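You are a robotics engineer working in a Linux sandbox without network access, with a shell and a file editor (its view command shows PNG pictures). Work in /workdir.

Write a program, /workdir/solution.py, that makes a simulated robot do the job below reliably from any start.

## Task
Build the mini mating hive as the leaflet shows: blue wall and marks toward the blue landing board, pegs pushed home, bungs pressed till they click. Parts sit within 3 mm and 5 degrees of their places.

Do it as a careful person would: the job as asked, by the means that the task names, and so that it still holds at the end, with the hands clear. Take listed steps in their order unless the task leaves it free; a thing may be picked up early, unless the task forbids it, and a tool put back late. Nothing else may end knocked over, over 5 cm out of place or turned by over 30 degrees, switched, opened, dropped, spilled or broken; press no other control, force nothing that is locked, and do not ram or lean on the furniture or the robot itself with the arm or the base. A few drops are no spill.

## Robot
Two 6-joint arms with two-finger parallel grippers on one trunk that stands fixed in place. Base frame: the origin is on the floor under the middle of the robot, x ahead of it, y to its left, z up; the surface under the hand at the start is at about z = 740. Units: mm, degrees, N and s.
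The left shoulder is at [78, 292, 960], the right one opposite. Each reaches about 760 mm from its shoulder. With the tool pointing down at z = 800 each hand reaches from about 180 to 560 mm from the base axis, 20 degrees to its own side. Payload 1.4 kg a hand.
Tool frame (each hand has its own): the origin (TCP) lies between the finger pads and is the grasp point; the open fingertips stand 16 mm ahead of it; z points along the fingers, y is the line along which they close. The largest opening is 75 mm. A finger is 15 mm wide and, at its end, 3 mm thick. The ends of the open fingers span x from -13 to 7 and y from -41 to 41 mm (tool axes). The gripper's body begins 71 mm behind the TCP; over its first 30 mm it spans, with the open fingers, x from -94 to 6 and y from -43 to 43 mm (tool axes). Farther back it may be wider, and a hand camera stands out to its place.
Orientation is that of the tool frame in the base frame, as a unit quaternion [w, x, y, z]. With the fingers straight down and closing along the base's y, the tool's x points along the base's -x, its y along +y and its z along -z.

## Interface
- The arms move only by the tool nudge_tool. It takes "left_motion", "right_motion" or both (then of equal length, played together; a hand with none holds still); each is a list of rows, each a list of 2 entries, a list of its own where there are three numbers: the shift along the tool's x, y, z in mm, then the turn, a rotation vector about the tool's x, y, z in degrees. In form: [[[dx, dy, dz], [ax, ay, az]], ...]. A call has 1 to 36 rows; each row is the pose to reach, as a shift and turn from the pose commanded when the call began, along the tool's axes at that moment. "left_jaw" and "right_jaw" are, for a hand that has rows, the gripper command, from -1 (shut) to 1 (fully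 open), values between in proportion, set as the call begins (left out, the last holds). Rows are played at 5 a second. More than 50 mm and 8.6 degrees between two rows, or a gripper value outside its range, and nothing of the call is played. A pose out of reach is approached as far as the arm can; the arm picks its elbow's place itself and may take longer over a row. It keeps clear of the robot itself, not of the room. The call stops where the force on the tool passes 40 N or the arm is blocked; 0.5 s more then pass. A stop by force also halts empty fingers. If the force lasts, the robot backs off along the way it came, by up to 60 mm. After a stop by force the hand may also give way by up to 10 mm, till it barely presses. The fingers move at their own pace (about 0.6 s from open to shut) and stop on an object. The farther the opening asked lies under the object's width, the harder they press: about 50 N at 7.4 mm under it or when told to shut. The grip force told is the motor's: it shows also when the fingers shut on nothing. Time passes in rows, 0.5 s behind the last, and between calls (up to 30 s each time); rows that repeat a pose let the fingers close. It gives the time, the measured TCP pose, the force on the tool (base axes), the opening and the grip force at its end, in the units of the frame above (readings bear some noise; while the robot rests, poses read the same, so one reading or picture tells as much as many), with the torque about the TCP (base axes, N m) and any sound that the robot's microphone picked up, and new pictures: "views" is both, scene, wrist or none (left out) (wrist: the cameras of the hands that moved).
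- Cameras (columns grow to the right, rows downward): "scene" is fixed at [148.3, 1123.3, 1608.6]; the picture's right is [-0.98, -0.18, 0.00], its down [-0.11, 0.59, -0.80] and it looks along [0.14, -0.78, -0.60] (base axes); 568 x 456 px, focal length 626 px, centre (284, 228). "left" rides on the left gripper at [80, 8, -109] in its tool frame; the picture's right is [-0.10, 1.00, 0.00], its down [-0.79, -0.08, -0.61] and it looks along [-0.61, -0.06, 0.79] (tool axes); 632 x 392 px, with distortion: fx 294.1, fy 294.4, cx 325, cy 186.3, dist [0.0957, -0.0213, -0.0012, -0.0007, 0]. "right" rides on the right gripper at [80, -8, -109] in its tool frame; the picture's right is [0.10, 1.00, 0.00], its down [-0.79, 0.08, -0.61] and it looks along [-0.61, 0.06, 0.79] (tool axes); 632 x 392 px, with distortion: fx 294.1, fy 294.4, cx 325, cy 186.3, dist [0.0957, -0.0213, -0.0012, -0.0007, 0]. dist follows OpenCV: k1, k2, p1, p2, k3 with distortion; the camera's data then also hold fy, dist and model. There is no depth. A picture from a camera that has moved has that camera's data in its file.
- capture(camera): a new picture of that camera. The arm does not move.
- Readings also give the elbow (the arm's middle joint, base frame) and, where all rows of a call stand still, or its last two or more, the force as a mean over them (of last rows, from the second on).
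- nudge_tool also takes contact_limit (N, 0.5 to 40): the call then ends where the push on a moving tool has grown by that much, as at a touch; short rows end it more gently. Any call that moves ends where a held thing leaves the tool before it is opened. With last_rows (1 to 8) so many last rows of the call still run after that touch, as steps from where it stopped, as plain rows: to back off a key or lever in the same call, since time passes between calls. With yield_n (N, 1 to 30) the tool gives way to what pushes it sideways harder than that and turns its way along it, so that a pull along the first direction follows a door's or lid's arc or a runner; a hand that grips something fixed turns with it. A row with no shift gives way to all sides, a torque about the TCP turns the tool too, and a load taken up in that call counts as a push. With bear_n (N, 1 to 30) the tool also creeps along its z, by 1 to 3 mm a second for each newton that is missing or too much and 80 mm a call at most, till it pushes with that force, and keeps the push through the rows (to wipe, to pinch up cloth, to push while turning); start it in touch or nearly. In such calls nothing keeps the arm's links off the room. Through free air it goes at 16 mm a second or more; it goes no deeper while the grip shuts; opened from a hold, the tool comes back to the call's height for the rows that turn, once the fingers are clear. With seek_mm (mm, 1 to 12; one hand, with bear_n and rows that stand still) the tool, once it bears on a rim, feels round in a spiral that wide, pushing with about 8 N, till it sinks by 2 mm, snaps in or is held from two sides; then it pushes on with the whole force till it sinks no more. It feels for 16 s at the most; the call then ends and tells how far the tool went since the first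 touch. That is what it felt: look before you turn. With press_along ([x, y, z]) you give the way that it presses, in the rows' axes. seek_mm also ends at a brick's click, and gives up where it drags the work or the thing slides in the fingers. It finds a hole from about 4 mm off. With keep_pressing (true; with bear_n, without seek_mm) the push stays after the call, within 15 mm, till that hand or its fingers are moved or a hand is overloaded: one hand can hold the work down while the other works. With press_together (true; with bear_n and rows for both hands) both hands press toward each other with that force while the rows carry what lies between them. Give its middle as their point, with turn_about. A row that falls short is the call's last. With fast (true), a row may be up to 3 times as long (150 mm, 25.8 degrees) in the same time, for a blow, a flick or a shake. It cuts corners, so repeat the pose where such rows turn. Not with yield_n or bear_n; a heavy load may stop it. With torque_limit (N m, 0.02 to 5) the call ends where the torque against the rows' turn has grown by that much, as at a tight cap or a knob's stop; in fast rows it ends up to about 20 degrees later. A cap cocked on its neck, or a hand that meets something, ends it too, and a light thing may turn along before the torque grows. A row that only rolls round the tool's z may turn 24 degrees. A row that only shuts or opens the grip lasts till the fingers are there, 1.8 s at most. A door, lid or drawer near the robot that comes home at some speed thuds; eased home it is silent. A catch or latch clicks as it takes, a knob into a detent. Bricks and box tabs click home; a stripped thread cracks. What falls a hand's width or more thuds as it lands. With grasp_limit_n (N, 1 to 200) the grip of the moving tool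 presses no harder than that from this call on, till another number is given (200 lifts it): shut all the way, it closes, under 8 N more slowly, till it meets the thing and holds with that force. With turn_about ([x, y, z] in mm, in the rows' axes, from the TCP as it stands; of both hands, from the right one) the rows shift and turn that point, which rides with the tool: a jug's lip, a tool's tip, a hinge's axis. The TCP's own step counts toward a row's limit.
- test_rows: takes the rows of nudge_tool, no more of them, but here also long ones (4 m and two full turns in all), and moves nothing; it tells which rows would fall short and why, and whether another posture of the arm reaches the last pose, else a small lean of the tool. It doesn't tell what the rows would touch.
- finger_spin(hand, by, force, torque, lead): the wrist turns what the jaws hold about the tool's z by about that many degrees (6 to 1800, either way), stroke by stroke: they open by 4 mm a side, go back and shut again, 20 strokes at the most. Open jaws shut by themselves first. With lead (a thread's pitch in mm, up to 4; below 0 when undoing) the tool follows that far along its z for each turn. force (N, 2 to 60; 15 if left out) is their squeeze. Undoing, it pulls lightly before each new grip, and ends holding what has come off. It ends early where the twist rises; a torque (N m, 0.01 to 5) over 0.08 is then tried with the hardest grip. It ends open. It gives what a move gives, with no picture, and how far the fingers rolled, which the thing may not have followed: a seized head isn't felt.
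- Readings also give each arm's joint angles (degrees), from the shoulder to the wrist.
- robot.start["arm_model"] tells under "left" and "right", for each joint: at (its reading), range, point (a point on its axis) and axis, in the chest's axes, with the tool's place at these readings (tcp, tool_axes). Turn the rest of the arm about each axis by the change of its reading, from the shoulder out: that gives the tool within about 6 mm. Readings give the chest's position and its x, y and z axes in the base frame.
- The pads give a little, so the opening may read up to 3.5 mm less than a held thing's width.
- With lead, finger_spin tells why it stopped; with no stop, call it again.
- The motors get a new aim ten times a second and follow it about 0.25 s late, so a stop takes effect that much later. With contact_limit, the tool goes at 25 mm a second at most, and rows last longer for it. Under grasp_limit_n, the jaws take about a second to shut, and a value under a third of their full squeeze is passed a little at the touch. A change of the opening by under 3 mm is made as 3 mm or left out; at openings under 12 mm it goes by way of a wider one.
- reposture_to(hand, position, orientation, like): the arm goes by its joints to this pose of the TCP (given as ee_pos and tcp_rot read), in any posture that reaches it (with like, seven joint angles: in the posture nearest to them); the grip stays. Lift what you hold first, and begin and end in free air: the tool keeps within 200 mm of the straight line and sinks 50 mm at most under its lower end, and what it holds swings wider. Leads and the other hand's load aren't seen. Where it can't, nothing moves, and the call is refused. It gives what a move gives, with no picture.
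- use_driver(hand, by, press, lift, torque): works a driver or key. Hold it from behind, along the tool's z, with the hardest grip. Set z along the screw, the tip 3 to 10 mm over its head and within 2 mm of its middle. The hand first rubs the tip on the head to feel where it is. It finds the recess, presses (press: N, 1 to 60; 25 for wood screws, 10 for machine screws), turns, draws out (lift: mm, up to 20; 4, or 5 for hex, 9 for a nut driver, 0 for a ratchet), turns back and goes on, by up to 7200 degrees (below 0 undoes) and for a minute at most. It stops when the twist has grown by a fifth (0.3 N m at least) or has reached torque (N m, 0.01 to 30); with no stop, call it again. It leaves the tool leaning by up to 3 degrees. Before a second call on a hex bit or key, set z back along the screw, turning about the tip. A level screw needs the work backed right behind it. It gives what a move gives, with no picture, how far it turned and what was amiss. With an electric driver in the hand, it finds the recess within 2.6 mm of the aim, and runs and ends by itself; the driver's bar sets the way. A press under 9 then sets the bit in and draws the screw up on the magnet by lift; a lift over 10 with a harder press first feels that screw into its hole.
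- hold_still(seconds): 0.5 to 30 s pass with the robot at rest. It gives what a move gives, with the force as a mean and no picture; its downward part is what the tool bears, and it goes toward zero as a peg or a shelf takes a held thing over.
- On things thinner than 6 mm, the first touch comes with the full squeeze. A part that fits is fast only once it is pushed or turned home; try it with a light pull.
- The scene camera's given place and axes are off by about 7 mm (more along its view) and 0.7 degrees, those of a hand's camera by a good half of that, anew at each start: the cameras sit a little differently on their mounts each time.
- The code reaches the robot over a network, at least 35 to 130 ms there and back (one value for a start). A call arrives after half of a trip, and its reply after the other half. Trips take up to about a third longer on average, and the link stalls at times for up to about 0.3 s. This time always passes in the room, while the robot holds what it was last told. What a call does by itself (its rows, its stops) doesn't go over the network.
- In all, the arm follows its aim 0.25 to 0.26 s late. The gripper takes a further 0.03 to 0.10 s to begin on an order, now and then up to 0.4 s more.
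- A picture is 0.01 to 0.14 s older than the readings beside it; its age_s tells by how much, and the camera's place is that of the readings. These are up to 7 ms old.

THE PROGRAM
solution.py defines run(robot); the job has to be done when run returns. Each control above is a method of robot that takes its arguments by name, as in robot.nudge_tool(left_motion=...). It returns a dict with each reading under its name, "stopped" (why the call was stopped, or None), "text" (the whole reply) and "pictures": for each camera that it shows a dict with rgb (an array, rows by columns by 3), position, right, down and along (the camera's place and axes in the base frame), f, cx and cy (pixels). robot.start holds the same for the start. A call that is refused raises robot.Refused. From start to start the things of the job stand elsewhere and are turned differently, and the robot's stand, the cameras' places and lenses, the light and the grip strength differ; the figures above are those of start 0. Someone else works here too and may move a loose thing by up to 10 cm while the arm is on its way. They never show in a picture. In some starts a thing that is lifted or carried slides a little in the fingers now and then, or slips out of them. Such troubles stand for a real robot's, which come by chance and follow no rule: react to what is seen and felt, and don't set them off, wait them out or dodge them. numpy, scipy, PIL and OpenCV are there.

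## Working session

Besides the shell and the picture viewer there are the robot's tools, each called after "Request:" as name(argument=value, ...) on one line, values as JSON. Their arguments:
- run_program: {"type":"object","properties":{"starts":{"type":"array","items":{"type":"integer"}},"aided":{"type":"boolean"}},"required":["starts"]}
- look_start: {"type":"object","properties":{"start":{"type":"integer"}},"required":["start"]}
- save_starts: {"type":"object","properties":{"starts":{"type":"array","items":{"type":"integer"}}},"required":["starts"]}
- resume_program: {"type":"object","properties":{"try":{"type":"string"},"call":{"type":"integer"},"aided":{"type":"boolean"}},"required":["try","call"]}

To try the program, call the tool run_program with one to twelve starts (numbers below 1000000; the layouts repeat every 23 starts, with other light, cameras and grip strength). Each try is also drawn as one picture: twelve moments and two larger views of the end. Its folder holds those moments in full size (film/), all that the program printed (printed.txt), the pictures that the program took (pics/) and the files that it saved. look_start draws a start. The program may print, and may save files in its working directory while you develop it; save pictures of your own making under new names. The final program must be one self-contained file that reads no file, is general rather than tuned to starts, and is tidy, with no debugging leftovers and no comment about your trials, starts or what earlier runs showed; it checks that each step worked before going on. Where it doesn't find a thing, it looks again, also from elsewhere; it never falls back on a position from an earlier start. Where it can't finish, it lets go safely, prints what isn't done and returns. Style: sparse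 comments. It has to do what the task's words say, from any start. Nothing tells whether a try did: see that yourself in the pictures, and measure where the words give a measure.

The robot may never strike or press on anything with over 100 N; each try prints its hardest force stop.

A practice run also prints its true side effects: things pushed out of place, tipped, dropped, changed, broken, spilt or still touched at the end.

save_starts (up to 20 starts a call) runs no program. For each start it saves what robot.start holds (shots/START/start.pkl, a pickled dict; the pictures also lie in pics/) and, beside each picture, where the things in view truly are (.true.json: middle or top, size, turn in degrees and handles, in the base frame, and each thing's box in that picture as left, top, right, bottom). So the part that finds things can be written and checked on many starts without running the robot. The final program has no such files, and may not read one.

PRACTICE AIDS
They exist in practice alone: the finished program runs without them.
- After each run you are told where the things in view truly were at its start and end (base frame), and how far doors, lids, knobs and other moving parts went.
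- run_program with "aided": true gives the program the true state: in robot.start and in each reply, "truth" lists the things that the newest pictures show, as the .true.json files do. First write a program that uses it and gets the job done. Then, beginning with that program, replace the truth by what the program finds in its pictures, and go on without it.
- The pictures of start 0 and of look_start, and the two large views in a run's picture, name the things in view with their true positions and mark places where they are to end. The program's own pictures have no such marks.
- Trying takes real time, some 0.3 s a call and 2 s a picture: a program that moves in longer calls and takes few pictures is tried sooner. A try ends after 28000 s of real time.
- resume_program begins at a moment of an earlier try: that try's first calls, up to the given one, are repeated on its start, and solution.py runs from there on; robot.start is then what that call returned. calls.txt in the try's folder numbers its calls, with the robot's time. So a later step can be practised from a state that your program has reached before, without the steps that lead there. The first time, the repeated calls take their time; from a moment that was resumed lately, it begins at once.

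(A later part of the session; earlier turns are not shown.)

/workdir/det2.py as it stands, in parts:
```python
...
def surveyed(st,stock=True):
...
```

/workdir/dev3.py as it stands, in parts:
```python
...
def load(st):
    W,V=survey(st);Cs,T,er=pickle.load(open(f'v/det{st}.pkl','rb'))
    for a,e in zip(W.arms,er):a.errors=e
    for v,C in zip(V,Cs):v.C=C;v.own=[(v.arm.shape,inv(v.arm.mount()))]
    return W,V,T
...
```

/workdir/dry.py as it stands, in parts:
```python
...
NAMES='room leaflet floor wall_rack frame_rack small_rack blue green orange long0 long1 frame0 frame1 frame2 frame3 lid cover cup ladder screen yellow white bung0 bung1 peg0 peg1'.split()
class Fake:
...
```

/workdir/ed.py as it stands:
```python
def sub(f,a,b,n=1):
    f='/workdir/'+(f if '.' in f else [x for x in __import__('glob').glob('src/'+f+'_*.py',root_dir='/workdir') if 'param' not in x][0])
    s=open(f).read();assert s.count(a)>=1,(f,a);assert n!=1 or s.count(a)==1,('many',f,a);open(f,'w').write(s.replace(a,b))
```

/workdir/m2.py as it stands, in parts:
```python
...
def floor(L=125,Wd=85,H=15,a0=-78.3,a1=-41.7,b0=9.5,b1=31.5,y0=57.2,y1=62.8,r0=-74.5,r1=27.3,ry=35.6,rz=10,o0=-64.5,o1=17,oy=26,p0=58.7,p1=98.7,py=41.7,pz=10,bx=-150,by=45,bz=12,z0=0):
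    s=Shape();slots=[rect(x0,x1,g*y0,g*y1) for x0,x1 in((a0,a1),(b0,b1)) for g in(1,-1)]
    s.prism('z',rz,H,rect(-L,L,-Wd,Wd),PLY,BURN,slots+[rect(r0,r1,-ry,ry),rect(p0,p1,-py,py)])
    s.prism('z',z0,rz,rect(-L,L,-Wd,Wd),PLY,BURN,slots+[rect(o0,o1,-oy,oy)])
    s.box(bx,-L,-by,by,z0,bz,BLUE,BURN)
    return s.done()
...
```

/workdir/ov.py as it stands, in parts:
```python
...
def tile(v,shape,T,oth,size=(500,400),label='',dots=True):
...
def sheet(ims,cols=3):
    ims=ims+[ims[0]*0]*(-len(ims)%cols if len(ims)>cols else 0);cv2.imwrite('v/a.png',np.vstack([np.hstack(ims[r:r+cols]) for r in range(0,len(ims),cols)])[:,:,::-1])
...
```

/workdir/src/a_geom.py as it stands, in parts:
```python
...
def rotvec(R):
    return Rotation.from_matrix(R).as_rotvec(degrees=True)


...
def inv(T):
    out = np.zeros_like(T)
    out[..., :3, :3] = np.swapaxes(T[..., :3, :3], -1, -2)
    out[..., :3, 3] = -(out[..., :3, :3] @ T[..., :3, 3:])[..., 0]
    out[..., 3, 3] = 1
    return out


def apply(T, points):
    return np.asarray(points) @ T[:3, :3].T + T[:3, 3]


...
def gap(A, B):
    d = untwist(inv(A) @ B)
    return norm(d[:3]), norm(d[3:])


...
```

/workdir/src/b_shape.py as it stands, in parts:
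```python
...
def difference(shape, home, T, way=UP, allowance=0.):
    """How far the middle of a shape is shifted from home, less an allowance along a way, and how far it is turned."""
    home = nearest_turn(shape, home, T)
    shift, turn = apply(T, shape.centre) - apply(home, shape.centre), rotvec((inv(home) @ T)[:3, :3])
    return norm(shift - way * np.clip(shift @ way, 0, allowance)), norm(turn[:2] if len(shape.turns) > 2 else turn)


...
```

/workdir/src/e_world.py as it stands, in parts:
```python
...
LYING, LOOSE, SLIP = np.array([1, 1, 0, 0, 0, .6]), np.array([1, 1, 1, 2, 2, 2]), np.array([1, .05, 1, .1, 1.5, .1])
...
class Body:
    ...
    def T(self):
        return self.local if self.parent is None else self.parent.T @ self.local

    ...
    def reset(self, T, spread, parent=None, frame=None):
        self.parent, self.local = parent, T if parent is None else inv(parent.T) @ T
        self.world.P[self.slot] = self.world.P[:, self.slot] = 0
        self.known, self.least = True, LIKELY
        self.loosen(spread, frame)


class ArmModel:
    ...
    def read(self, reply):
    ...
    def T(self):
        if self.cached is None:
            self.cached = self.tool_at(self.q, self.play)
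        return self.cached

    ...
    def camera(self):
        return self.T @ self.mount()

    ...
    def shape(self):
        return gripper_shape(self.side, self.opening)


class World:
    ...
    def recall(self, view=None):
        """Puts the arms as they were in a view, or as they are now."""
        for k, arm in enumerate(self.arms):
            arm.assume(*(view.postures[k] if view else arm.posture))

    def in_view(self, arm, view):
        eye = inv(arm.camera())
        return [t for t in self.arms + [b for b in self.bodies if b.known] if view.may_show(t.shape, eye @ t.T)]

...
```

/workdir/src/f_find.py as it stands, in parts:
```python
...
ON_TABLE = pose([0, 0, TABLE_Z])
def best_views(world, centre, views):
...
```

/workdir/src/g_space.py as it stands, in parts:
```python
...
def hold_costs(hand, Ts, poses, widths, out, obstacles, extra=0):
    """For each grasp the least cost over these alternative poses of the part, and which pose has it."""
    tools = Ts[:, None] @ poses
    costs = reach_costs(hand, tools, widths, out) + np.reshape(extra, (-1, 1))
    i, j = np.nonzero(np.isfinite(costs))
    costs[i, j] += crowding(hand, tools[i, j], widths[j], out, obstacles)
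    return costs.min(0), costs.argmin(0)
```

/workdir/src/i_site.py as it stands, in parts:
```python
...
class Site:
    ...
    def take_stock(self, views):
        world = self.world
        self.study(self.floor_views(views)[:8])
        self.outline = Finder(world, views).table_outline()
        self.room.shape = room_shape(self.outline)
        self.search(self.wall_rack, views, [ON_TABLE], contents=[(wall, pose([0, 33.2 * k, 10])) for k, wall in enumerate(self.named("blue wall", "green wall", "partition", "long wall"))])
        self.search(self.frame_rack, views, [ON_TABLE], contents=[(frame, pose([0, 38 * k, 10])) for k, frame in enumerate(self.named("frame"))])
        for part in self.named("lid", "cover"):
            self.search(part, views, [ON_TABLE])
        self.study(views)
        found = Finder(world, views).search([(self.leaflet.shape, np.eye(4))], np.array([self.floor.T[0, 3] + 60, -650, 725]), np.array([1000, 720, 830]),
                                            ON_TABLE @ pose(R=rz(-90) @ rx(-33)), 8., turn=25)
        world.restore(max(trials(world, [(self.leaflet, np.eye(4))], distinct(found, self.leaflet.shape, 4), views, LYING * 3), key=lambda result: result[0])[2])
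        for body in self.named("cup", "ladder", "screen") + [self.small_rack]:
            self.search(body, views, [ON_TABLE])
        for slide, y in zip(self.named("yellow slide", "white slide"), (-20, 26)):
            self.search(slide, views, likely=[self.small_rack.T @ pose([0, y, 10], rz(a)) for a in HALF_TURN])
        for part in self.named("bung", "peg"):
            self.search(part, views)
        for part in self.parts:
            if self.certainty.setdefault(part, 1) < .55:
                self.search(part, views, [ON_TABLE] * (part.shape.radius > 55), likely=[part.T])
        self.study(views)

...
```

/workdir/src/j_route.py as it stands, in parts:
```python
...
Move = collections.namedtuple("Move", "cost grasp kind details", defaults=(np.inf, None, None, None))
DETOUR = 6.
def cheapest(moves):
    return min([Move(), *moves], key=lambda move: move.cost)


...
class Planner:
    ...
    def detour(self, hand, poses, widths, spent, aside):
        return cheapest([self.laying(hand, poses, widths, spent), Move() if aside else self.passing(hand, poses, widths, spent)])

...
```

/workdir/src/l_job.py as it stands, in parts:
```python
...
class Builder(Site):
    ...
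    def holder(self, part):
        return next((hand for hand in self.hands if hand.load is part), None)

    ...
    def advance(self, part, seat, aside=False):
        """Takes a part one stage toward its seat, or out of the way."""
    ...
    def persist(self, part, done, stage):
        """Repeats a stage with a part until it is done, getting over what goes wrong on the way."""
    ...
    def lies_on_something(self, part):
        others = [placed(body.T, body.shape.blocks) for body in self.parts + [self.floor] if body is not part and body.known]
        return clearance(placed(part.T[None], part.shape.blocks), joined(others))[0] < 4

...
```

```bash
cd /workdir && cat src/d_view.py src/e_world.py src/z_log.py
```

```text
# ---------------------------------------------------------------- pictures

NEAR = 25.


def features(rgb):
    total = rgb.sum(-1, keepdims=True)
    return np.concatenate([2.2 * np.sqrt(total / 765 + .01), -3 * np.diff(rgb, axis=-1) / (total + 45)], -1).astype(np.float32)


def sample(image, uv):
    uv = np.asarray(uv, np.float32)
    return cv2.remap(image, uv[..., 0], uv[..., 1], cv2.INTER_LINEAR, borderMode=cv2.BORDER_REPLICATE)


class Edges:
    """Points along the visible edges of a shape, with the colours expected on their two sides."""

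    def __init__(self, **columns):
        self.__dict__.update(columns)

    def only(self, keep):
        return Edges(**{name: column[keep] for name, column in self.__dict__.items()})

    def __len__(self):
        return len(self.points)


class View:
    """An undistorted picture. Shapes are given to it as (shape, pose in the camera's frame)."""

    def __init__(self, picture, arm=None, postures=()):
        self.arm, self.postures = arm, postures
        self.h, self.w = picture["rgb"].shape[:2]
        self.f, self.c = picture["f"], np.array([picture["cx"], picture["cy"]])
        lens = np.array([[self.f, 0, self.c[0]], [0, picture.get("fy", self.f), self.c[1]], [0, 0, 1]])
        ideal = np.array([[self.f, 0, self.c[0]], [0, self.f, self.c[1]], [0, 0, 1]])
        distortion = np.array(picture.get("dist", np.zeros(5)), float)
        mx, my = cv2.initUndistortRectifyMap(lens, distortion, None, ideal, (self.w, self.h), cv2.CV_32FC1)
        self.rgb = cv2.remap(picture["rgb"], mx, my, cv2.INTER_CUBIC, borderMode=cv2.BORDER_REPLICATE)
        self.valid = (mx > 1) & (mx < self.w - 2) & (my > 1) & (my < self.h - 2)
        self.behind_hand = np.arange(self.h)[:, None] > self.c[1] + .42 * self.f
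        U, _, V = np.linalg.svd(np.c_[picture["right"], picture["down"], picture["along"]])
        self.camera = pose(picture["position"], U @ V)

    @property
    @functools.lru_cache(1)
    def light(self):
        return cv2.GaussianBlur(cv2.LUT(self.rgb, (255 * np.linspace(0, 1, 256) ** 2.2).astype(np.float32)), (0, 0), .6)

    def pixels(self, P):
        return P[..., :2] / np.maximum(P[..., 2:], 1) * self.f + self.c

    def rays(self, uv):
        uv = np.asarray(uv, float)
        return np.concatenate([(uv - self.c) / self.f, np.ones(uv.shape[:-1] + (1,))], -1)

    def may_show(self, shape, T):
        x, y, z = apply(T, shape.centre)
        return abs(x) < 1.1 * z + 1.5 * shape.radius and abs(y) < .7 * z + 1.25 * shape.radius

    def clipped(self, loop):
        kept = []
        for a, b in zip(loop, np.roll(loop, -1, 0)):
            kept += [a] * bool(a[2] > NEAR)
            if (a[2] > NEAR) != (b[2] > NEAR):
                kept.append(a + (b - a) * (NEAR - a[2]) / (b[2] - a[2]))
        return np.round(self.pixels(np.reshape(kept, (-1, 3))) * 16).astype(np.int32)

    def render(self, items):
        """Inverse depth and face number of each pixel."""
        depth, face = np.zeros((self.h, self.w), np.float32), np.full((self.h, self.w), -1, np.int32)
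        xs = ((np.arange(self.w) - self.c[0]) / self.f).astype(np.float32)
        ys = ((np.arange(self.h) - self.c[1]) / self.f).astype(np.float32)[:, None]
        first = 0
        for shape, T in items:
            P, N = apply(T, shape.vertices), shape.normals @ T[:3, :3].T
            offset = (N * apply(T, shape.anchors)).sum(1) + shape.lifts
            fixed = np.round(np.clip(self.pixels(P), -20000, 20000) * 16).astype(np.int32)
            low = np.maximum(np.minimum.reduceat(fixed[shape.corners], shape.first_corners) // 16, 0)
            high = np.minimum(np.maximum.reduceat(fixed[shape.corners], shape.first_corners) // 16 + 2, (self.w, self.h))
            nearest, farthest = (f.reduceat(P[shape.corners, 2], shape.first_corners) for f in (np.minimum, np.maximum))
            low[nearest < NEAR], high[nearest < NEAR] = 0, (self.w, self.h)
            for k in np.flatnonzero((offset < -.3) & (high > low).all(1) & (farthest > NEAR)).tolist():
                (x0, y0), (x1, y1) = low[k].tolist(), high[k].tolist()
                loops = [fixed[loop] if nearest[k] >= NEAR else self.clipped(P[loop]) for loop in shape.faces[k][0]]
                mask = cv2.fillPoly(np.zeros((y1 - y0, x1 - x0), np.uint8), [p for p in loops if len(p)], 1, shift=4, offset=(-16 * x0, -16 * y0))
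                a, b, c = (N[k] / offset[k]).tolist()
                plane = np.minimum(a * xs[x0:x1] + (b * ys[y0:y1] + c), 1 / (max(float(nearest[k]), NEAR) - .5))
                mask = mask.view(bool) & (plane > depth[y0:y1, x0:x1])
                np.copyto(depth[y0:y1, x0:x1], plane, where=mask)
                np.copyto(face[y0:y1, x0:x1], first + k, where=mask)
            first += len(shape.faces)
        return depth, face

    def edges(self, items, wanted, up, spacing=4.):
        _, face = self.render(items)
        normals = np.vstack([s.normals @ T[:3, :3].T for s, T in items] + [up])
        offsets = (normals * np.vstack([apply(T, s.anchors) for s, T in items] + [-1e6 * up])).sum(1)
        colours = np.vstack([s.colours for s, _ in items] + [TABLE])
        looks = features(colours * (.74 + .26 * normals @ up)[:, None])
        first, found = np.cumsum([0] + [len(s.faces) for s, _ in items]), []
        for k in wanted:
            shape, T = items[k]
            P, E = apply(T, shape.vertices), shape.edges
            front = offsets[first[k]:first[k + 1]] < 0
            shown = np.where(shape.rounded, front[E[:, 2]] ^ front[E[:, 3]], front[E[:, 2]] | front[E[:, 3]])
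            index = np.flatnonzero(shown & (P[E[:, :2], 2] > 12).all(1))
            along = self.pixels(P[E[index, 1]]) - self.pixels(P[E[index, 0]])
            length = norm(along, axis=1) + 1e-9
            count = np.where(length > 1.5, np.clip(np.round(length / spacing), 1, 200), 0).astype(int)
            j = np.repeat(np.arange(len(index)), count)
            share = (np.arange(len(j)) - np.repeat(np.cumsum(count) - count, count) + .5) / count[j]
            points = shape.vertices[E[index[j], 0]] * (1 - share[:, None]) + shape.vertices[E[index[j], 1]] * share[:, None]
            e = Edges(points=points, uv=self.pixels(apply(T, points)), index=index[j], share=share,
                      normal=(along / length[:, None])[j, ::-1] * [1, -1])
            e = e.only(((e.uv > 4) & (e.uv < (self.w - 5, self.h - 5))).all(1))
            Q, clear, own, beside = apply(T, e.points), np.ones(len(e), bool), np.zeros(len(e), bool), []
            for step in (-1.7, 1.7):
                x, y = np.round(e.uv + step * e.normal).astype(int).T
                i = face[y, x]
                adjacent = (i[:, None] == first[k] + E[e.index, 2:]).any(1)
                height = (normals[i] * Q).sum(1) - offsets[i]
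                own |= adjacent | ((abs(height) < 1.5) & (i >= first[k]) & (i < first[k + 1]))
                clear &= self.valid[y, x] & (adjacent | (height > -.6))
                beside.append(i)
            a, b = beside
            alike, step = (colours[a] == colours[b]).all(1), looks[b] - looks[a]
            size = norm(step, axis=1)
            e.step = step / (size[:, None] + 1e-6) * np.where(alike, abs((normals[a] - normals[b]) @ up) > .6, size > .25)[:, None]
            e.inside = np.stack([(i >= first[k]) & (i < first[k + 1]) for i in beside], 1)
            flat = ((normals[a] * normals[b]).sum(1) > .9) | shape.outline_only
            found.append(e.only(clear & own & ~(alike & flat)))
        return found

    def scan(self, e, reach):
        """Across each edge point: offsets, how well the colour step there fits, and where steps peak."""
        offsets = np.arange(-reach - 1.5, reach + 1.6, .5)
        line = e.uv[:, None] + offsets[None, :, None] * e.normal[:, None]
        light = sum(sample(self.light, line + s * (e.normal[:, None, ::-1] * [1, -1])) for s in (-1.2, 0, 1.2)) / 3
        slope = norm(light[:, 4:] - light[:, :-4], axis=2)
        look = features(255 * (light / 255) ** (1 / 2.2))
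        step = (look[:, 4:] - look[:, :-4])[:, 1:-1]
        fit = np.where(e.step.any(1)[:, None], np.maximum((step * e.step[:, None]).sum(2), 0), .6 * norm(step, axis=2))
        a, b, c = slope[:, :-2], slope[:, 1:-1], slope[:, 2:]
        peak = (b >= a) & (b > c) & (fit > .05)
        return offsets[3:-3] + .25 * np.clip((a - c) / np.minimum(a - 2 * b + c, -1e-6), -1, 1), peak * fit / (fit + .25)

    def jacobian(self, e, T):
        """Pixel motion across the edges for a twist of the shape in its own frame."""
        Q = apply(T, e.points)
        G = np.c_[e.normal, -(e.normal * Q[:, :2]).sum(1) / Q[:, 2]] * (self.f / Q[:, 2:]) @ T[:3, :3]
        return np.c_[G, np.cross(e.points, G) * RAD]


def nearest_steps(scan, expected, spread):
    places, strength = scan
    score = strength * np.exp(-.5 * ((places - expected[:, None]) / np.reshape(spread, (-1, 1))) ** 2)
    rows, best = np.arange(len(places)), score.argmax(1)
    return places[rows, best], np.where(score[rows, best] > .01, strength[rows, best], 0)


# ---------------------------------------------------------------- what is known: a Kalman filter over arms and parts

LYING, LOOSE, SLIP = np.array([1, 1, 0, 0, 0, .6]), np.array([1, 1, 1, 2, 2, 2]), np.array([1, .05, 1, .1, 1.5, .1])
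LIKELY, FAINT = .45, .27


class Body:
    """A part. Its pose is kept relative to a parent: the room (None), a hand or another part."""

    def __init__(self, world, name, shape, loose=True):
        self.world, self.name, self.shape, self.loose, self.slot = world, name, shape, loose, world.allot(6)
        self.parent, self.local, self.known, self.least = None, np.eye(4), False, LIKELY
        world.bodies.append(self)

    @property
    def T(self):
        return self.local if self.parent is None else self.parent.T @ self.local

    def jacobian(self):
        J = np.zeros((6, len(self.world.P))) if self.parent is None else self.parent.jacobian()
        J[:, self.slot] += adjoint(self.T)
        return J

    def loosen(self, spread, frame=None):
        """Adds uncertainty along the axes of a frame; by default the room's, at the body's origin."""
        A = adjoint(inv(self.T) @ (pose(self.T[:3, 3]) if frame is None else frame))
        self.world.P[self.slot, self.slot] += A @ np.diag(np.square(spread)) @ A.T

    def shake(self, amount):
        """Allows for its having been moved: in the fingers, over the table or anyhow."""
        if isinstance(self.parent, ArmModel):
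            self.loosen(SLIP * amount, self.parent.T)
        else:
            self.loosen((LOOSE if self.loose else LYING) * amount)

    def attach(self, parent):
        T, J, P = self.T, self.jacobian(), self.world.P
        F = np.eye(len(P))
        F[self.slot] = adjoint(inv(T)) @ (J if parent is None else J - parent.jacobian())
        self.world.P = F @ P @ F.T
        self.parent, self.local = parent, T if parent is None else inv(parent.T) @ T

    def reset(self, T, spread, parent=None, frame=None):
        self.parent, self.local = parent, T if parent is None else inv(parent.T) @ T
        self.world.P[self.slot] = self.world.P[:, self.slot] = 0
        self.known, self.least = True, LIKELY
        self.loosen(spread, frame)


class ArmModel:
    """Where a hand and its camera truly are, given the motor readings."""
    OFFSET, BASE, PLAY, MOUNT, DRIFT = (slice(k, k + 6) for k in range(0, 30, 6))
    DRIFT_SPREAD = np.array([.07, .06, .06, .1, .1, .12])
    PLAY_SCALE = np.array([.2, 3, 3, .4, .6, .8])

    def __init__(self, world, name):
        self.world, self.name, self.side = world, name, 1 if name == "left" else -1
        self.slot, self.origin = world.allot(30), pose([60, 300 * self.side, 960])
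        self.errors = np.r_[np.zeros(6), 0, 0, -2, 0, -.6, 0, -.19, -.19, -.07, -.09, -.15, -.13, np.zeros(12)]
        spread = np.r_[.8, .9, 1.2, 3.5, 2, 2.5, 5, 5, 4, .5, .5, .2, [.05] * 6, 2.5, 2.5, 4.5, .3, .3, .3, self.DRIFT_SPREAD]
        usual, mix = np.array([15., 20, 85, 75, 90, 15]), np.eye(30)
        mix[6:9, :6] = -(adjoint(pose(-forward(self.side, usual)[:3, 3])) @ joint_twists(self.side, usual))[:3]
        world.P[self.slot, self.slot] = mix @ np.diag(spread ** 2) @ mix.T
        self.q, self.command, self.play, self.opening, self.cached = None, None, np.zeros(6), 75., None

    def read(self, reply):
        q = np.delete(reply[self.name + "_joint angles"], 2)
        T = pose(reply[self.name + "_ee_pos"], quaternion_matrix(reply[self.name + "_tcp_rot"]))
        J = adjoint(inv(T)) @ joint_twists(self.side, q)
        weight = 1 / np.square([.12, .12, .12, .06, .06, .06])
        q = q + np.linalg.solve(J.T * weight @ J + np.eye(6) / .04 ** 2, J.T @ (weight * untwist(inv(forward(self.side, q)) @ T)))
        if self.command is None:
            self.command = self.q = q
        least, most = (np.tanh((self.command - q + stray) / self.PLAY_SCALE) for stray in (-.2, .2))
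        self.assume(q, np.clip((self.link - q) / self.errors[self.PLAY], least, most), reply[self.name + "_gripper_width"])

    @property
    def link(self):
        """The readings less the play in the gears."""
        return self.q + self.errors[self.PLAY] * self.play

    def assume(self, q, play, opening):
        moved = np.maximum(abs(q + self.errors[self.PLAY] * play - self.link) - .04, 0)
        kept = np.exp(-moved / 30 - .05 * min(moved.max(), 2))
        drift = np.arange(len(self.world.P))[self.slot][self.DRIFT]
        self.errors[self.DRIFT] *= kept
        self.world.P[drift] *= kept[:, None]
        self.world.P[:, drift] *= kept
        self.world.P[drift, drift] += (1 - kept ** 2) * self.DRIFT_SPREAD ** 2
        self.q, self.play, self.opening, self.cached = q, play, opening, None

    def true_angles(self, q, play):
        e, pitch, roll = self.errors, (q[..., 1:4].sum(-1) - 180) * RAD, (q[..., 4] - 90) * RAD
        q = q + e[self.OFFSET] + e[self.PLAY] * play + e[self.DRIFT]
        q[..., 3] -= np.sin(pitch) * (.35 + .25 * np.cos(roll))
        q[..., 4] -= np.sin(roll) * np.cos(pitch) * .28
        return q

    def base(self):
        return self.origin @ twist(self.errors[self.BASE]) @ inv(self.origin)

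    def tool_at(self, q, play=0):
        return self.base() @ forward(self.side, self.true_angles(q, play))

    def angles_for(self, T, play=0):
        """Motor angles that truly bring the tool to T."""
        goal = inverse(self.side, inv(self.base()) @ T)
        q = goal - self.errors[self.OFFSET]
        return q + goal - self.true_angles(q, play)

    @property
    def T(self):
        if self.cached is None:
            self.cached = self.tool_at(self.q, self.play)
        return self.cached

    def mount(self):
        return camera_mount(self.side) @ twist(self.errors[self.MOUNT])

    def camera(self):
        return self.T @ self.mount()

    def jacobian(self, of_camera=False):
        J, own = np.zeros((6, len(self.world.P))), np.zeros((6, 30))
        own[:, self.OFFSET] = own[:, self.DRIFT] = adjoint(self.base()) @ joint_twists(self.side, self.true_angles(self.q, self.play))
        own[:, self.PLAY] = own[:, self.OFFSET] * self.play
        own[:, self.BASE] = adjoint(self.origin)
        if of_camera:
            own[:, self.MOUNT] = adjoint(self.camera())
        J[:, self.slot] = own
        return J

    @property
    def shape(self):
        return gripper_shape(self.side, self.opening)


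class World:
    SLACK = np.square([.1, .1, .1, .05, .05, .05])

    def __init__(self):
        self.P, self.bodies, self.arms = np.zeros((0, 0)), [], []

    def allot(self, size):
        self.P = np.pad(self.P, (0, size))
        return slice(len(self.P) - size, len(self.P))

    def state(self):
        return [a.errors.copy() for a in self.arms], [b.local for b in self.bodies]

    def set_state(self, state, change):
        for arm, errors in zip(self.arms, state[0]):
            arm.errors, arm.cached = errors + change[arm.slot], None
        for body, local in zip(self.bodies, state[1]):
            body.local = local @ twist(change[body.slot])

    def snapshot(self):
        return self.state(), self.P.copy(), [(b.parent, b.known, b.least) for b in self.bodies]

    def restore(self, snapshot):
        self.P = snapshot[1].copy()
        self.set_state(snapshot[0], np.zeros(len(self.P)))
        for body, standing in zip(self.bodies, snapshot[2]):
            body.parent, body.known, body.least = standing

    def constrain(self, A, values, spread):
        """Takes in that A @ (change of state) should be these values."""
        PA = self.P @ A.T
        gain = PA @ np.linalg.inv(A @ PA + np.diag(np.square(spread)))
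        self.set_state(self.state(), gain @ values)
        self.P = self.P - gain @ PA.T

    def recall(self, view=None):
        """Puts the arms as they were in a view, or as they are now."""
        for k, arm in enumerate(self.arms):
            arm.assume(*(view.postures[k] if view else arm.posture))

    def in_view(self, arm, view):
        eye = inv(arm.camera())
        return [t for t in self.arms + [b for b in self.bodies if b.known] if view.may_show(t.shape, eye @ t.T)]

    def observe(self, arm, view, wanted, least=None):
        """Fits the filter to the edges in a picture. Returns (share of edges found, their number) for each thing."""
        things, start = self.in_view(arm, view), self.state()
        shapes = [thing.shape for thing in things]
        result, used = {}, [t for t in things if t in wanted]
        while used:
            scores, change, shrink = self.fit_edges(arm, view, things, shapes, used, start)
            result.update(scores)
            wrong = [t for t in used if scores[t][0] < (least or t.least) and scores[t][1] >= 8]
            if not wrong:
                self.P = self.P - shrink
                self.P = (self.P + self.P.T) / 2
                break
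            used = [t for t in used if t not in wrong]
            self.set_state(start, 0 * change)
        return result

    def fit_edges(self, arm, view, things, shapes, used, start):
        n, change, slack = 6 * len(used), np.zeros(len(self.P)), np.zeros(6 * len(used))
        belief, limit = None, 30.
        while True:
            eye, J = inv(arm.camera()), arm.jacobian(of_camera=True)
            A = np.vstack([adjoint(inv(t.T)) @ (t.jacobian() - J) for t in used])
            prior = A @ self.P @ A.T + np.diag(np.tile(self.SLACK, len(used)))
            belief = prior if belief is None else belief
            items = [(shape, eye @ t.T) for shape, t in zip(shapes, things)]
            order, matches, widest = [things.index(t) for t in used], [], 0
            for k, e in enumerate(view.edges(items, order, eye[:3, 2], 6. if limit > 8 else 4.)):
                part = slice(6 * k, 6 * k + 6)
                if len(e) >= 8:
                    j = view.jacobian(e, items[order[k]][1])
                    spread = np.clip(1.5 * np.sqrt(((j @ belief[part, part]) * j).sum(1)), 1.2, limit / 2)
                    widest = max(widest, np.median(spread))
                    matches.append((used[k], part, j, spread, view.scan(e, np.ceil(2 * np.percentile(spread, 80)))))
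            here = A @ change
            y, scores = here + slack, {t: (0., 0) for t in used}
            for narrowing in (1., .7, .5, .35):
                H, b = np.zeros((n, n)), np.zeros(n)
                for thing, part, j, spread, scan in matches:
                    expected = j @ (y - here)[part]
                    place, strength = nearest_steps(scan, expected, np.maximum(spread * narrowing, 1))
                    scale = np.maximum(spread * narrowing * .6, .45)
                    weight = strength / (scale ** 2 + (place - expected) ** 2) / 4
                    H[part, part], b[part] = j.T * weight @ j, j.T @ (weight * (place + j @ here[part]))
                    scores[thing] = (np.mean((abs(place - expected) < .9) & (strength > 0)), len(j))
                solver = np.linalg.inv(np.eye(n) + H @ prior)
                y = prior @ solver @ b
            change = self.P @ A.T @ solver @ b
            slack = y - A @ change
            self.set_state(start, change)
            if widest < 1.6 and np.abs(y - here).max() < 1.5 or limit < 2.5:
                return scores, change, self.P @ A.T @ solver @ H @ A @ self.P
            belief, limit = 9 * prior @ solver + .1 * belief, min(limit, 2 * widest + 2) * .6

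    def find_fingers(self, arm, view):
        """Corrects the camera's place on the hand from the outline of the fingers."""
        T, grid = inv(arm.mount()), np.arange(-13.5, 14, 1.5)
        e = view.edges([(arm.shape, T)], [0], -T[:3, 2], 6.)[0]
        dark = cv2.GaussianBlur(((view.rgb.max(2) < 80) & (np.ptp(view.rgb, axis=2) < 20)).astype(np.float32), (0, 0), 2)
        shifts = np.array(list(itertools.product(grid, repeat=3)))
        uv, outward = view.pixels(apply(T, e.points) + shifts[:, None]), 3 * e.normal * np.where(e.inside[:, :1], 1, -1)
        best = shifts[(sample(dark, uv - outward) - sample(dark, uv + outward)).mean(1).argmax()]
        A = np.eye(len(self.P))[arm.slot][arm.MOUNT][:3]
        self.constrain(A, -best, [1.2, 1.2, 1.5])
        self.observe(arm, view, [arm], LIKELY)


import pickle, time, os, traceback
DEV = dict(n=0, t=0., file=None, cpu=time.process_time())


def say(*a):
    if DEV["file"] is None:
        DEV["file"] = open(DEV.get("path", "dev.txt"), "w")
    print(f"{DEV['n']:4d} {DEV['t']:5.0f}", *a, file=DEV["file"], flush=True)


def short(b):
    return "".join(w[:3] for w in b.name.split()[:1]) + (b.name[-4] if "rack" in b.name else "") + str(b.world.bodies.index(b) - 6 if b.name in ("long wall", "frame", "peg", "bung") else "")


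class Logged:
    def __init__(self, robot, first=0):
        self.robot, self.file, self.start = robot, open("log.pk", "wb"), robot.start
        DEV["n"] = first
        self.note("start", {}, robot.start)

    def note(self, name, kw, o):
        o = dict(o)
        o["pictures"] = {k: {a: b for a, b in p.items() if a != "rgb"} for k, p in o.get("pictures", {}).items()}
        o.update(n=DEV["n"], call=name, kw=kw)
        DEV["t"] = o.get("t", DEV["t"])
        text = o.get("text", "")
        extra = [l for l in text.split("\n") if l and not l.startswith(("t: ", "stops so far", "left_", "right_", "chest ", "left joints", "right joints"))]
        if o.get("stopped") or extra and name != "start":
            say("   !!", o.get("stopped"), str(extra)[:300])
        pickle.dump(o, self.file)
        self.file.flush()

    def __getattr__(self, name):
        f = getattr(self.robot, name)
        if name == "Refused":
            return f

        def call(*a, **kw):
            if DEV["t"] > globals().get("CAP", 1e9): raise Cap
            o = f(*a, **kw)
            DEV["n"] += 1
            self.note(name, kw, o)
            return o
        return call


def state_of(B):
    things = B.hands + B.world.bodies
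    ix = lambda x: None if x is None else things.index(x)
    return dict(P=B.world.P, n=DEV["n"], outline=B.outline, certainty={ix(k): v for k, v in B.certainty.items()}, unfilled=len(B.unfilled),
                seated={ix(k): v for k, v in B.seated.items()}, samples=[B.samples.get(h) for h in B.hands],
                bodies=[(ix(b.parent), b.local, b.known) for b in B.world.bodies],
                hands=[{**{k: v for k, v in h.__dict__.items() if k not in ("world", "robot", "load", "reply", "cached")}, "load": ix(h.load)} for h in B.hands])


def checkpoint(B):
    pickle.dump({**state_of(B), "samples": [v and v.__dict__ for v in state_of(B)["samples"]]}, open(f"cp{DEV['n']}.pk", "wb"))
    say("CHECKPOINT", len(SEATS) - len(B.unfilled), "cpu", round(time.process_time() - DEV["cpu"]), "rss", __import__("resource").getrusage(0).ru_maxrss // 1024)


def load_state(B, s):
    things = B.hands + B.world.bodies
    at = lambda k: None if k is None else things[k]
    B.world.P, B.outline = s["P"], s["outline"]
    B.room.shape = room_shape(B.outline)
    B.certainty = {at(k): v for k, v in s["certainty"].items()}
    B.unfilled, B.seated = list(SEATS[len(SEATS) - s["unfilled"]:]), {at(k): v for k, v in s["seated"].items()}
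    for b, (p, T, known) in zip(B.world.bodies, s["bodies"]):
        b.parent, b.local, b.known = at(p), T, known
    for h, d, v in zip(B.hands, s["hands"], s["samples"]):
        h.__dict__.update({**d, "load": at(d["load"]), "cached": None})
        B.samples[h] = View.__new__(View)
        B.samples[h].__dict__.update(v)
    DEV["n"] = s["n"]


def resume(B):
    import glob
    q = np.r_[B.hands[0].q, B.hands[1].q]
    best = min(((abs(np.r_[s["hands"][0]["q"], s["hands"][1]["q"]] - q).max(), -int(f.split("/")[-2][:3]), f) for f in glob.glob("/workdir/runs/0[12][0-9]*/cp*.pk") + glob.glob("/workdir/runs/0[3-9]*/cp*.pk") + glob.glob("/workdir/runs/1*/cp*.pk")
                if int(f.split("/")[-2][:3]) >= 19 for s in [pickle.load(open(f, "rb"))]))
    load_state(B, pickle.load(open(best[2], "rb")))
    say("resumed", best)
```

```bash
cd /workdir && python - <<'E'
from ed import sub
sub('i','[ON_TABLE] * (part.shape.radius > 55)','[ON_TABLE] if part.shape.radius > 55 else []')
E
cat ed.py; cat mk.sh; (python det2.py 0 1 2 3 4 5 6 7 8 9 10 11 > v/det2a.txt 2>&1 &) ; (python det2.py 12 13 14 15 16 17 18 19 20 21 22 > v/det2b.txt 2>&1 &); sleep 100; cat v/det2a.txt v/det2b.txt
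```

```text
def sub(f,a,b,n=1):
    f='/workdir/'+(f if '.' in f else [x for x in __import__('glob').glob('src/'+f+'_*.py',root_dir='/workdir') if 'param' not in x][0])
    s=open(f).read();assert s.count(a)>=1,(f,a);assert n!=1 or s.count(a)==1,('many',f,a);open(f,'w').write(s.replace(a,b))
#!/bin/bash
cd /workdir; cat src/a_geom.py src/b_shape.py src/c_parts.py src/d_view.py src/e_world.py src/f_find.py src/g_space.py src/h_hand.py $(ls src/[i-m]_*.py 2>/dev/null) src/z_log.py src/$1.py > solution.py; python3 -m py_compile solution.py
0 40 frame_rack:76(5/0) small_rack:74(4/0) frame0:100(5/0) frame1:100(5/0) frame2:100(5/0) frame3:100(5/0) cover:92(6/0) cup:69(6/0) ladder:43(7/0) screen:68 bung0:75(4/2) peg0:85(4/1) peg1:78(4/1)
1 29 floor:100(8/1) wall_rack:81(12/1) frame_rack:79(4/179) small_rack:71(7/1) blue:100(12/1) green:100(12/1) orange:100(12/1) long0:100(12/1) long1:100(12/1) frame0:100(4/1) frame1:100(4/1) frame2:100(4/1) frame3:100(4/1) lid:89(12/1) cup:73(5/1) ladder:56 screen:89(9/1) yellow:94(8/1) white:87(8/1) bung0:79(10/1) bung1:83(7/1) peg0:86(6/4) peg1:77(6/1)
2 26 wall_rack:88(6/1) frame_rack:80(1/179) blue:100(7/1) green:100(6/1) orange:100(6/1) long0:100(6/1) long1:100(6/1) lid:91(6/1) ladder:65 screen:95(4/1) yellow:87(4/1) bung0:71(5/1)
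12 28 floor:100(7/0) wall_rack:84(7/0) frame_rack:83(7/0) small_rack:81(7/0) blue:100(7/0) green:100(7/0) orange:100(7/0) long0:100(7/0) long1:100(7/0) frame0:100(7/0) frame1:100(7/0) frame2:100(7/0) frame3:100(7/0) lid:87(7/0) cover:91(7/0) cup:84(7/0) ladder:66(6/0) screen:80(7/0) yellow:92(7/0) white:90(7/180) bung0:80(8/6) bung1:73(7/2) peg0:85(7/0) peg1:91(7/3)
13 30 wall_rack:76(6/1) small_rack:70 blue:100(6/1) green:100(6/0) orange:100(6/0) long0:100(6/0) long1:100(6/0) lid:93(6/1) ladder:57 screen:90(5/1) yellow:78(4/1) bung0:86(4/1)
14 32 frame_rack:84(3/180) ladder:63 white:59(17/180) bung0:68 bung1:68
```

```bash
cd /workdir && python - <<'E'
from ed import sub
sub('j','''            for detours in (False, True)[aside:]:
                for hand, costs, turns in options:
                    if detours and best.cost > (costs + self.costs).min() + DETOUR + 2:
                        move = self.detour(hand, self.poses, self.widths, costs + self.costs, aside)
                    else:
                        total = costs + self.seating[hand] + (np.inf if aside else 0)
                        move = Move(total.min(), total.argmin(), "seat")
''','''            for kind in ("seat", "tip")[aside:]:
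                for hand, costs, turns in options:
                    total = costs + (self.seating[hand] if kind == "seat" else self.costs + 6 * DETOUR)
                    move = Move(total.min(), total.argmin(), kind)
                    if kind == "tip" and best.cost > (costs + self.costs).min() + DETOUR + 2:
                        move = cheapest([move, self.detour(hand, self.poses, self.widths, costs + self.costs, aside)])
''')
sub('j','''        """A bung is best pressed from straight above."""
        costs, endings = hold_costs(hand, self.goals, poses, widths, self.out, self.at_seat, [drop / 14 for drop, _ in self.endings])
        return costs + (self.part.name == "bung") * 6 * (1 + poses[:, 2, 2]), endings
''','''        costs, endings = hold_costs(hand, self.goals, poses, widths, self.out, self.at_seat, [drop / 14 for drop, _ in self.endings])
        slanting_press = (self.part.name == "bung") * (1 + poses[:, 2, 2])
        return costs + 6 * slanting_press, endings
''')
sub('l','''                self.persist(part, lambda: gap(lay, part.T)[0] > 25 and not self.lies_on_something(part), lambda: self.advance(part, seat, True))
''','''                try:
                    self.persist(part, lambda: gap(lay, part.T)[0] > 25 and not self.lies_on_something(part), lambda: self.advance(part, seat, True))
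                except Trouble:
                    if self.holder(part):
                        raise
''')
E
sleep 200; cat v/det2a.txt v/det2b.txt | cut -c1-50 > /dev/null; cat > cmp2.py <<'E'
exec(open('dry.py').read().split("def nudge")[0])
B=Builder(Fake(0))
for st in map(int,sys.argv[1:]):
    old=pickle.load(open(f'v/det{st}.pkl','rb'))[1];new=pickle.load(open(f'v/det2_{st}.pkl','rb'))[1];out=[]
    cert={}
    for l in open(f'v/det2_{st}.txt'):
        w=l.split()
        if w[2]=='search':
            i=next(i for i,x in enumerate(w) if x in('True','False'));cert.setdefault(' '.join(w[3:i-1]),[]).append(w[i-1])
    for b,n in zip(B.world.bodies,NAMES):
        twins=[m for m in NAMES if m.rstrip('0123')==n.rstrip('0123')]
        d=min(difference(b.shape,inv(old['floor'])@old[m],inv(new['floor'])@new[n]) for m in twins)
        if n not in('room','leaflet','frame_rack') and (d[0]>7 or d[1]>8):out.append(f'{n}({d[0]:.0f}/{d[1]:.0f})')
    print(st,*out,{k:v for k,v in cert.items() if min(map(float,v))<.62})
E
ls v/det2_*.pkl | wc -l
```

```text
18
```

```bash
cd /workdir && sleep 75; ls v/det2_*.pkl | wc -l; python cmp2.py $(seq 0 22)
```

```text
22
0 {'ladder': ['0.42', '0.43']}
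1 {'ladder': ['0.56']}
2 {}
3 {'ladder': ['0.6']}
4 {}
5 {'ladder': ['0.57']}
6 {'cup': ['0.61'], 'ladder': ['0.51', '0.52']}
7 bung1(1/11) {'ladder': ['0.45', '0.44'], 'bung': ['0.83', '0.57']}
8 bung0(2/10) {}
9 {'ladder': ['0.58']}
10 {'ladder': ['0.53', '0.55'], 'small rack': ['0.57']}Traceback (most recent call last):
  File "/workdir/cmp2.py", line 4, in <module>
    old=pickle.load(open(f'v/det{st}.pkl','rb'))[1];new=pickle.load(open(f'v/det2_{st}.pkl','rb'))[1];out=[]
                                                                    ~~~~^^^^^^^^^^^^^^^^^^^^^^^^^
FileNotFoundError: [Errno 2] No such file or directory: 'v/det2_11.pkl'
```

```bash
cd /workdir && sleep 20; tail -3 v/det2a.txt | cut -c1-200; python cmp2.py $(seq 11 22)
```

```text
9 37 wall_rack:76(4/0) small_rack:80(4/0) blue:100(5/0) green:100(4/0) orange:100(4/0) long0:100(4/0) long1:100(4/0) lid:92(5/0) cover:92(4/0) ladder:58 screen:94(5/0) yellow:81(4/0) peg0:82(4/1) peg1
10 43 floor:100(5/0) wall_rack:78(5/0) frame_rack:79(5/180) small_rack:57(5/0) blue:100(5/0) green:100(5/0) orange:100(5/0) long0:100(5/0) long1:100(5/0) frame0:100(5/0) frame1:100(5/0) frame2:100(5/0
11 41 floor:100(7/0) wall_rack:82(9/0) frame_rack:76(4/180) small_rack:74(7/0) blue:100(9/0) green:100(9/0) orange:100(9/0) long0:100(9/0) long1:100(9/0) frame0:100(4/0) frame1:100(4/0) frame2:100(4/0
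11 {'white slide': ['0.5', '0.64'], 'bung': ['0.81', '0.47', '0.86']}
12 white(0/180) {}
13 {'ladder': ['0.57']}
14 white(17/180) {'white slide': ['0.59']}
15 {'ladder': ['0.59']}
16 white(92/146) {'ladder': ['0.59'], 'white slide': ['0.24', '0.22']}
17 white(532/117) {'ladder': ['0.54', '0.54'], 'white slide': ['0.17', '0.16']}
18 {'ladder': ['0.51', '0.48']}
19 wall_rack(408/101) blue(516/101) green(465/101) orange(408/79) long0(332/101) long1(306/101) {'wall rack': ['0.13']}
20 {'ladder': ['0.58']}
21 {}
22 yellow(7/8) bung1(1/8) {'small rack': ['0.6'], 'bung': ['0.82', '0.61']}
```

```bash
cd /workdir && cat v/det2_19.txt | cut -c1-150 | grep -v see | head -30; cat v/det2_16.txt | grep white;  cat v/det2_14.txt | grep white; cat ov.py | head -40; python - <<'E'
import json,glob
for st in (14,16,17,19,12):
    for f in glob.glob(f'shots/{st}/**/*scene*.true.json',recursive=True):
        d=json.load(open(f))
        d=d if isinstance(d,list) else d.get('things',d)
        for t in (d if isinstance(d,list) else d.values()):
            s=json.dumps(t)
            if 'slide' in s and 'white' in s or (st==19 and 'wall' in s): print(st,s[:260])
E
```

```text
   0     0   search wall rack 0.13 False [739. 164. 740.] [0. 0. 3.]
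   0     0   search frame rack 0.84 False [403. -51. 740.] [ -0.  -0. -90.]
   0     0   search lid 0.87 False [246. 517. 740.] [  0.   0. -89.]
   0     0   search cover 0.89 False [ 265. -140.  740.] [  -0.   -0. -102.]
   0     0   search cup 0.75 False [ 681. -145.  740.] [  0.   0. -12.]
   0     0   search ladder 0.64 False [ 542. -211.  740.] [ 0.  0. 74.]
   0     0   search screen 0.94 False [207. 305. 740.] [  -0.   -0. -102.]
   0     0   search small rack 0.74 False [229. 176. 740.] [  0.   0. -90.]
   0     0   search yellow slide 0.89 False [492. 344. 742.] [77. 13. 19.]
   0     0   search white slide 0.83 False [255. 176. 750.] [  1.  -1. -90.]
   0     0   search bung 0.69 False [386. 241. 751.] [  -7.   -0. -156.]
   0     0   search bung 0.71 False [394. 107. 761.] [ -5.  -4. 143.]
   0     0   search peg 0.84 False [513. 221. 740.] [ -1.   0. 134.]
   0     0   search peg 0.76 False [203.  43. 750.] [ -1.   1. -59.]
   0     0   search white slide 0.24 False [306. 120. 750.] [  0.  -3. -90.]
   0     0   search white slide 0.22 False [306. 120. 750.] [  0.  -3. -91.]
   0     0   search white slide 0.59 False [522. 289. 761.] [-47. 111. -89.]
# ov.py RUN:call:cam:name[:k] ... overlay from the replay dumps (green = found, red = not) -> v/a.png
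exec(open('dev2.py').read())
SHAPES=lambda:{"floor":floor_shape(),"wall rack":rack_shape(85, 12.5, 33.2, 5, (38, 52, 4, 10, 43)),"frame rack":rack_shape(60, 19, 38, 4, (40, 52, 9, 15, 34)),"small rack":small_rack_shape(),"leaflet":leaflet_shape(),
 "blue wall":end_wall_shape(BLUE),"green wall":end_wall_shape(GREEN),"partition":partition_shape(),"long wall":long_wall_shape(),"frame":frame_shape(),"lid":lid_shape(),"cover":cover_shape(),"cup":cup_shape(),"ladder":ladder_shape(),
 "screen":screen_shape(),"yellow slide":slide_shape(YELLOW),"white slide":slide_shape(WHITE),"bung":bung_shape(),"peg":peg_shape()}
SH=SHAPES();_R={}
def rep(run):
    if run not in _R:_R[run]=pickle.load(open(f'v/rep_{run}.pk','rb')),{o['n']:o for o in log2(run)}
    return _R[run]
def view_of(run,r):
    v=View(pic(run,rep(run)[1][r['n']],r['cam']));v.camera=r['eye'];return v
def others(r,k):
    return [(gripper_shape(s,o),T) for s,o,T in r['hands']]+[(SH[b[0]],b[1]) for j,b in enumerate(r['bodies']) if b and j!=k and b[0] in SH]
def tile(v,shape,T,oth,size=(500,400),label='',dots=True):
    e=v.edges([(shape,T)]+oth,[0],v.camera[2,:3],3.)[0];uv=v.pixels(apply(T,shape.vertices)) if len(e)<3 else e.uv
    lo=np.maximum(uv.min(0)-10,0).astype(int);hi=np.minimum(uv.max(0)+10,(v.w,v.h)).astype(int);s=min(np.array(size)/(hi-lo))
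    im=br(cv2.resize(v.rgb[lo[1]:hi[1],lo[0]:hi[0]],None,fx=s,fy=s,interpolation=cv2.INTER_CUBIC))[:size[1],:size[0]].copy();ok=np.zeros(1)
    if len(e)>2:
        d,w=nearest_steps(v.scan(e,3),np.zeros(len(e)),1.);ok=(abs(d)<.9)&(w>0)
        if dots:
          for p,g in zip(e.uv,ok):cv2.circle(im,tuple(np.round(((p-lo+.5)*s-.5)*16).astype(int)),22,(0,255,0) if g else (255,0,255),-1,cv2.LINE_AA,4)
    im=np.pad(im,((0,size[1]-im.shape[0]),(0,size[0]-im.shape[1]),(0,0)));cv2.putText(im,f'{label} {ok.mean():.2f}',(3,15),0,.5,(255,255,0),1,cv2.LINE_AA);return im
def sheet(ims,cols=3):
    ims=ims+[ims[0]*0]*(-len(ims)%cols if len(ims)>cols else 0);cv2.imwrite('v/a.png',np.vstack([np.hstack(ims[r:r+cols]) for r in range(0,len(ims),cols)])[:,:,::-1])
if __name__=='__main__':
    ims=[]
    for a in sys.argv[1:]:
        w=a.split(':');run=w[0] if '_' in w[0] else '022_start'+w[0]
        r=[r for r in rep(run)[0] if r['n']<=int(w[1]) and r['cam'][0]==w[2][0]][-1];ks=[k for k,b in enumerate(r['bodies']) if b and b[0].startswith(w[3])]
        k=ks[int(w[4])] if len(w)>4 else min(ks,key=lambda k:norm(r['bodies'][k][1][:3,3]-[0,0,120]));b=r['bodies'][k]
        ims.append(tile(view_of(run,r),SH[b[0]],b[1],others(r,k),label=f"{w[0]}:{r['n']}{w[2]}",dots=len(w[2])==1))
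    sheet(ims)
19 {"name": "long side wall", "centre": [492.0, 515.0, 807.0], "size": [236.0, 5.0, 114.0], "yaw": -99.0, "tilt": 0, "foot_top_z": [750.0, 863.0], "box": [232, 118, 273, 181]}
19 {"name": "long side wall", "centre": [524.0, 510.0, 807.0], "size": [236.0, 5.0, 114.0], "yaw": -99.0, "tilt": 0, "foot_top_z": [750.0, 863.0], "box": [255, 124, 284, 177]}
19 {"name": "entrance wall", "centre": [390.0, 531.0, 811.0], "size": [151.0, 12.0, 123.0], "yaw": -99.0, "tilt": 0, "foot_top_z": [750.0, 873.0], "box": [205, 131, 232, 187]}
19 {"name": "vent wall", "centre": [423.0, 526.0, 811.0], "size": [151.0, 12.0, 123.0], "yaw": -99.0, "tilt": 0, "foot_top_z": [750.0, 873.0], "box": [216, 123, 243, 183]}
```

```bash
cd /workdir && cat > sv.py <<'E'
# sv.py layout name [k] : best survey views of a body as found by det2 (overlay) -> v/a.png
exec(open('det2.py').read().split("if __name__")[0])
exec(open('ov.py').read().split("def tile")[1].join(["def tile",""]).split("if __name__")[0])
def show(B,V,b,n=6,dots=True,T=None):
    ims=[]
    for v in best_views(B.world,apply(b.T,b.shape.centre),V)[:n]:
        B.world.recall(v);eye=inv(v.arm.camera());v.camera=v.arm.camera()
        ims.append(tile(v,b.shape,eye@b.T,[(t.shape,eye@t.T) for t in B.world.in_view(v.arm,v) if t is not b],size=(420,330),dots=dots,label=str(V.index(v))))
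    return ims
if __name__=='__main__':
    ims=[]
    for a in sys.argv[1:]:
        st,name=a.split(':')[:2];B,V=surveyed(int(st));b=B.world.bodies[NAMES.index(name)]
        if len(a.split(':'))>2:
            old=pickle.load(open(f'v/det{st}.pkl','rb'))[1];b.reset(B.floor.T@inv(old['floor'])@old[name],LOOSE)
        print(st,b.T[:3,3].round(),rotvec(b.T[:3,:3]).round());ims+=show(B,V,b,3,False)
    sheet(ims)
E
rm -f v/a.png; python sv.py 16:white:o 14:white 12:white
```

```text
16 [338. 237. 745.] [ -37. -105.  105.]
14 [590. 221. 742.] [  39.  -87. -109.]
12 [319. 133. 745.] [68. 50. 61.]
```

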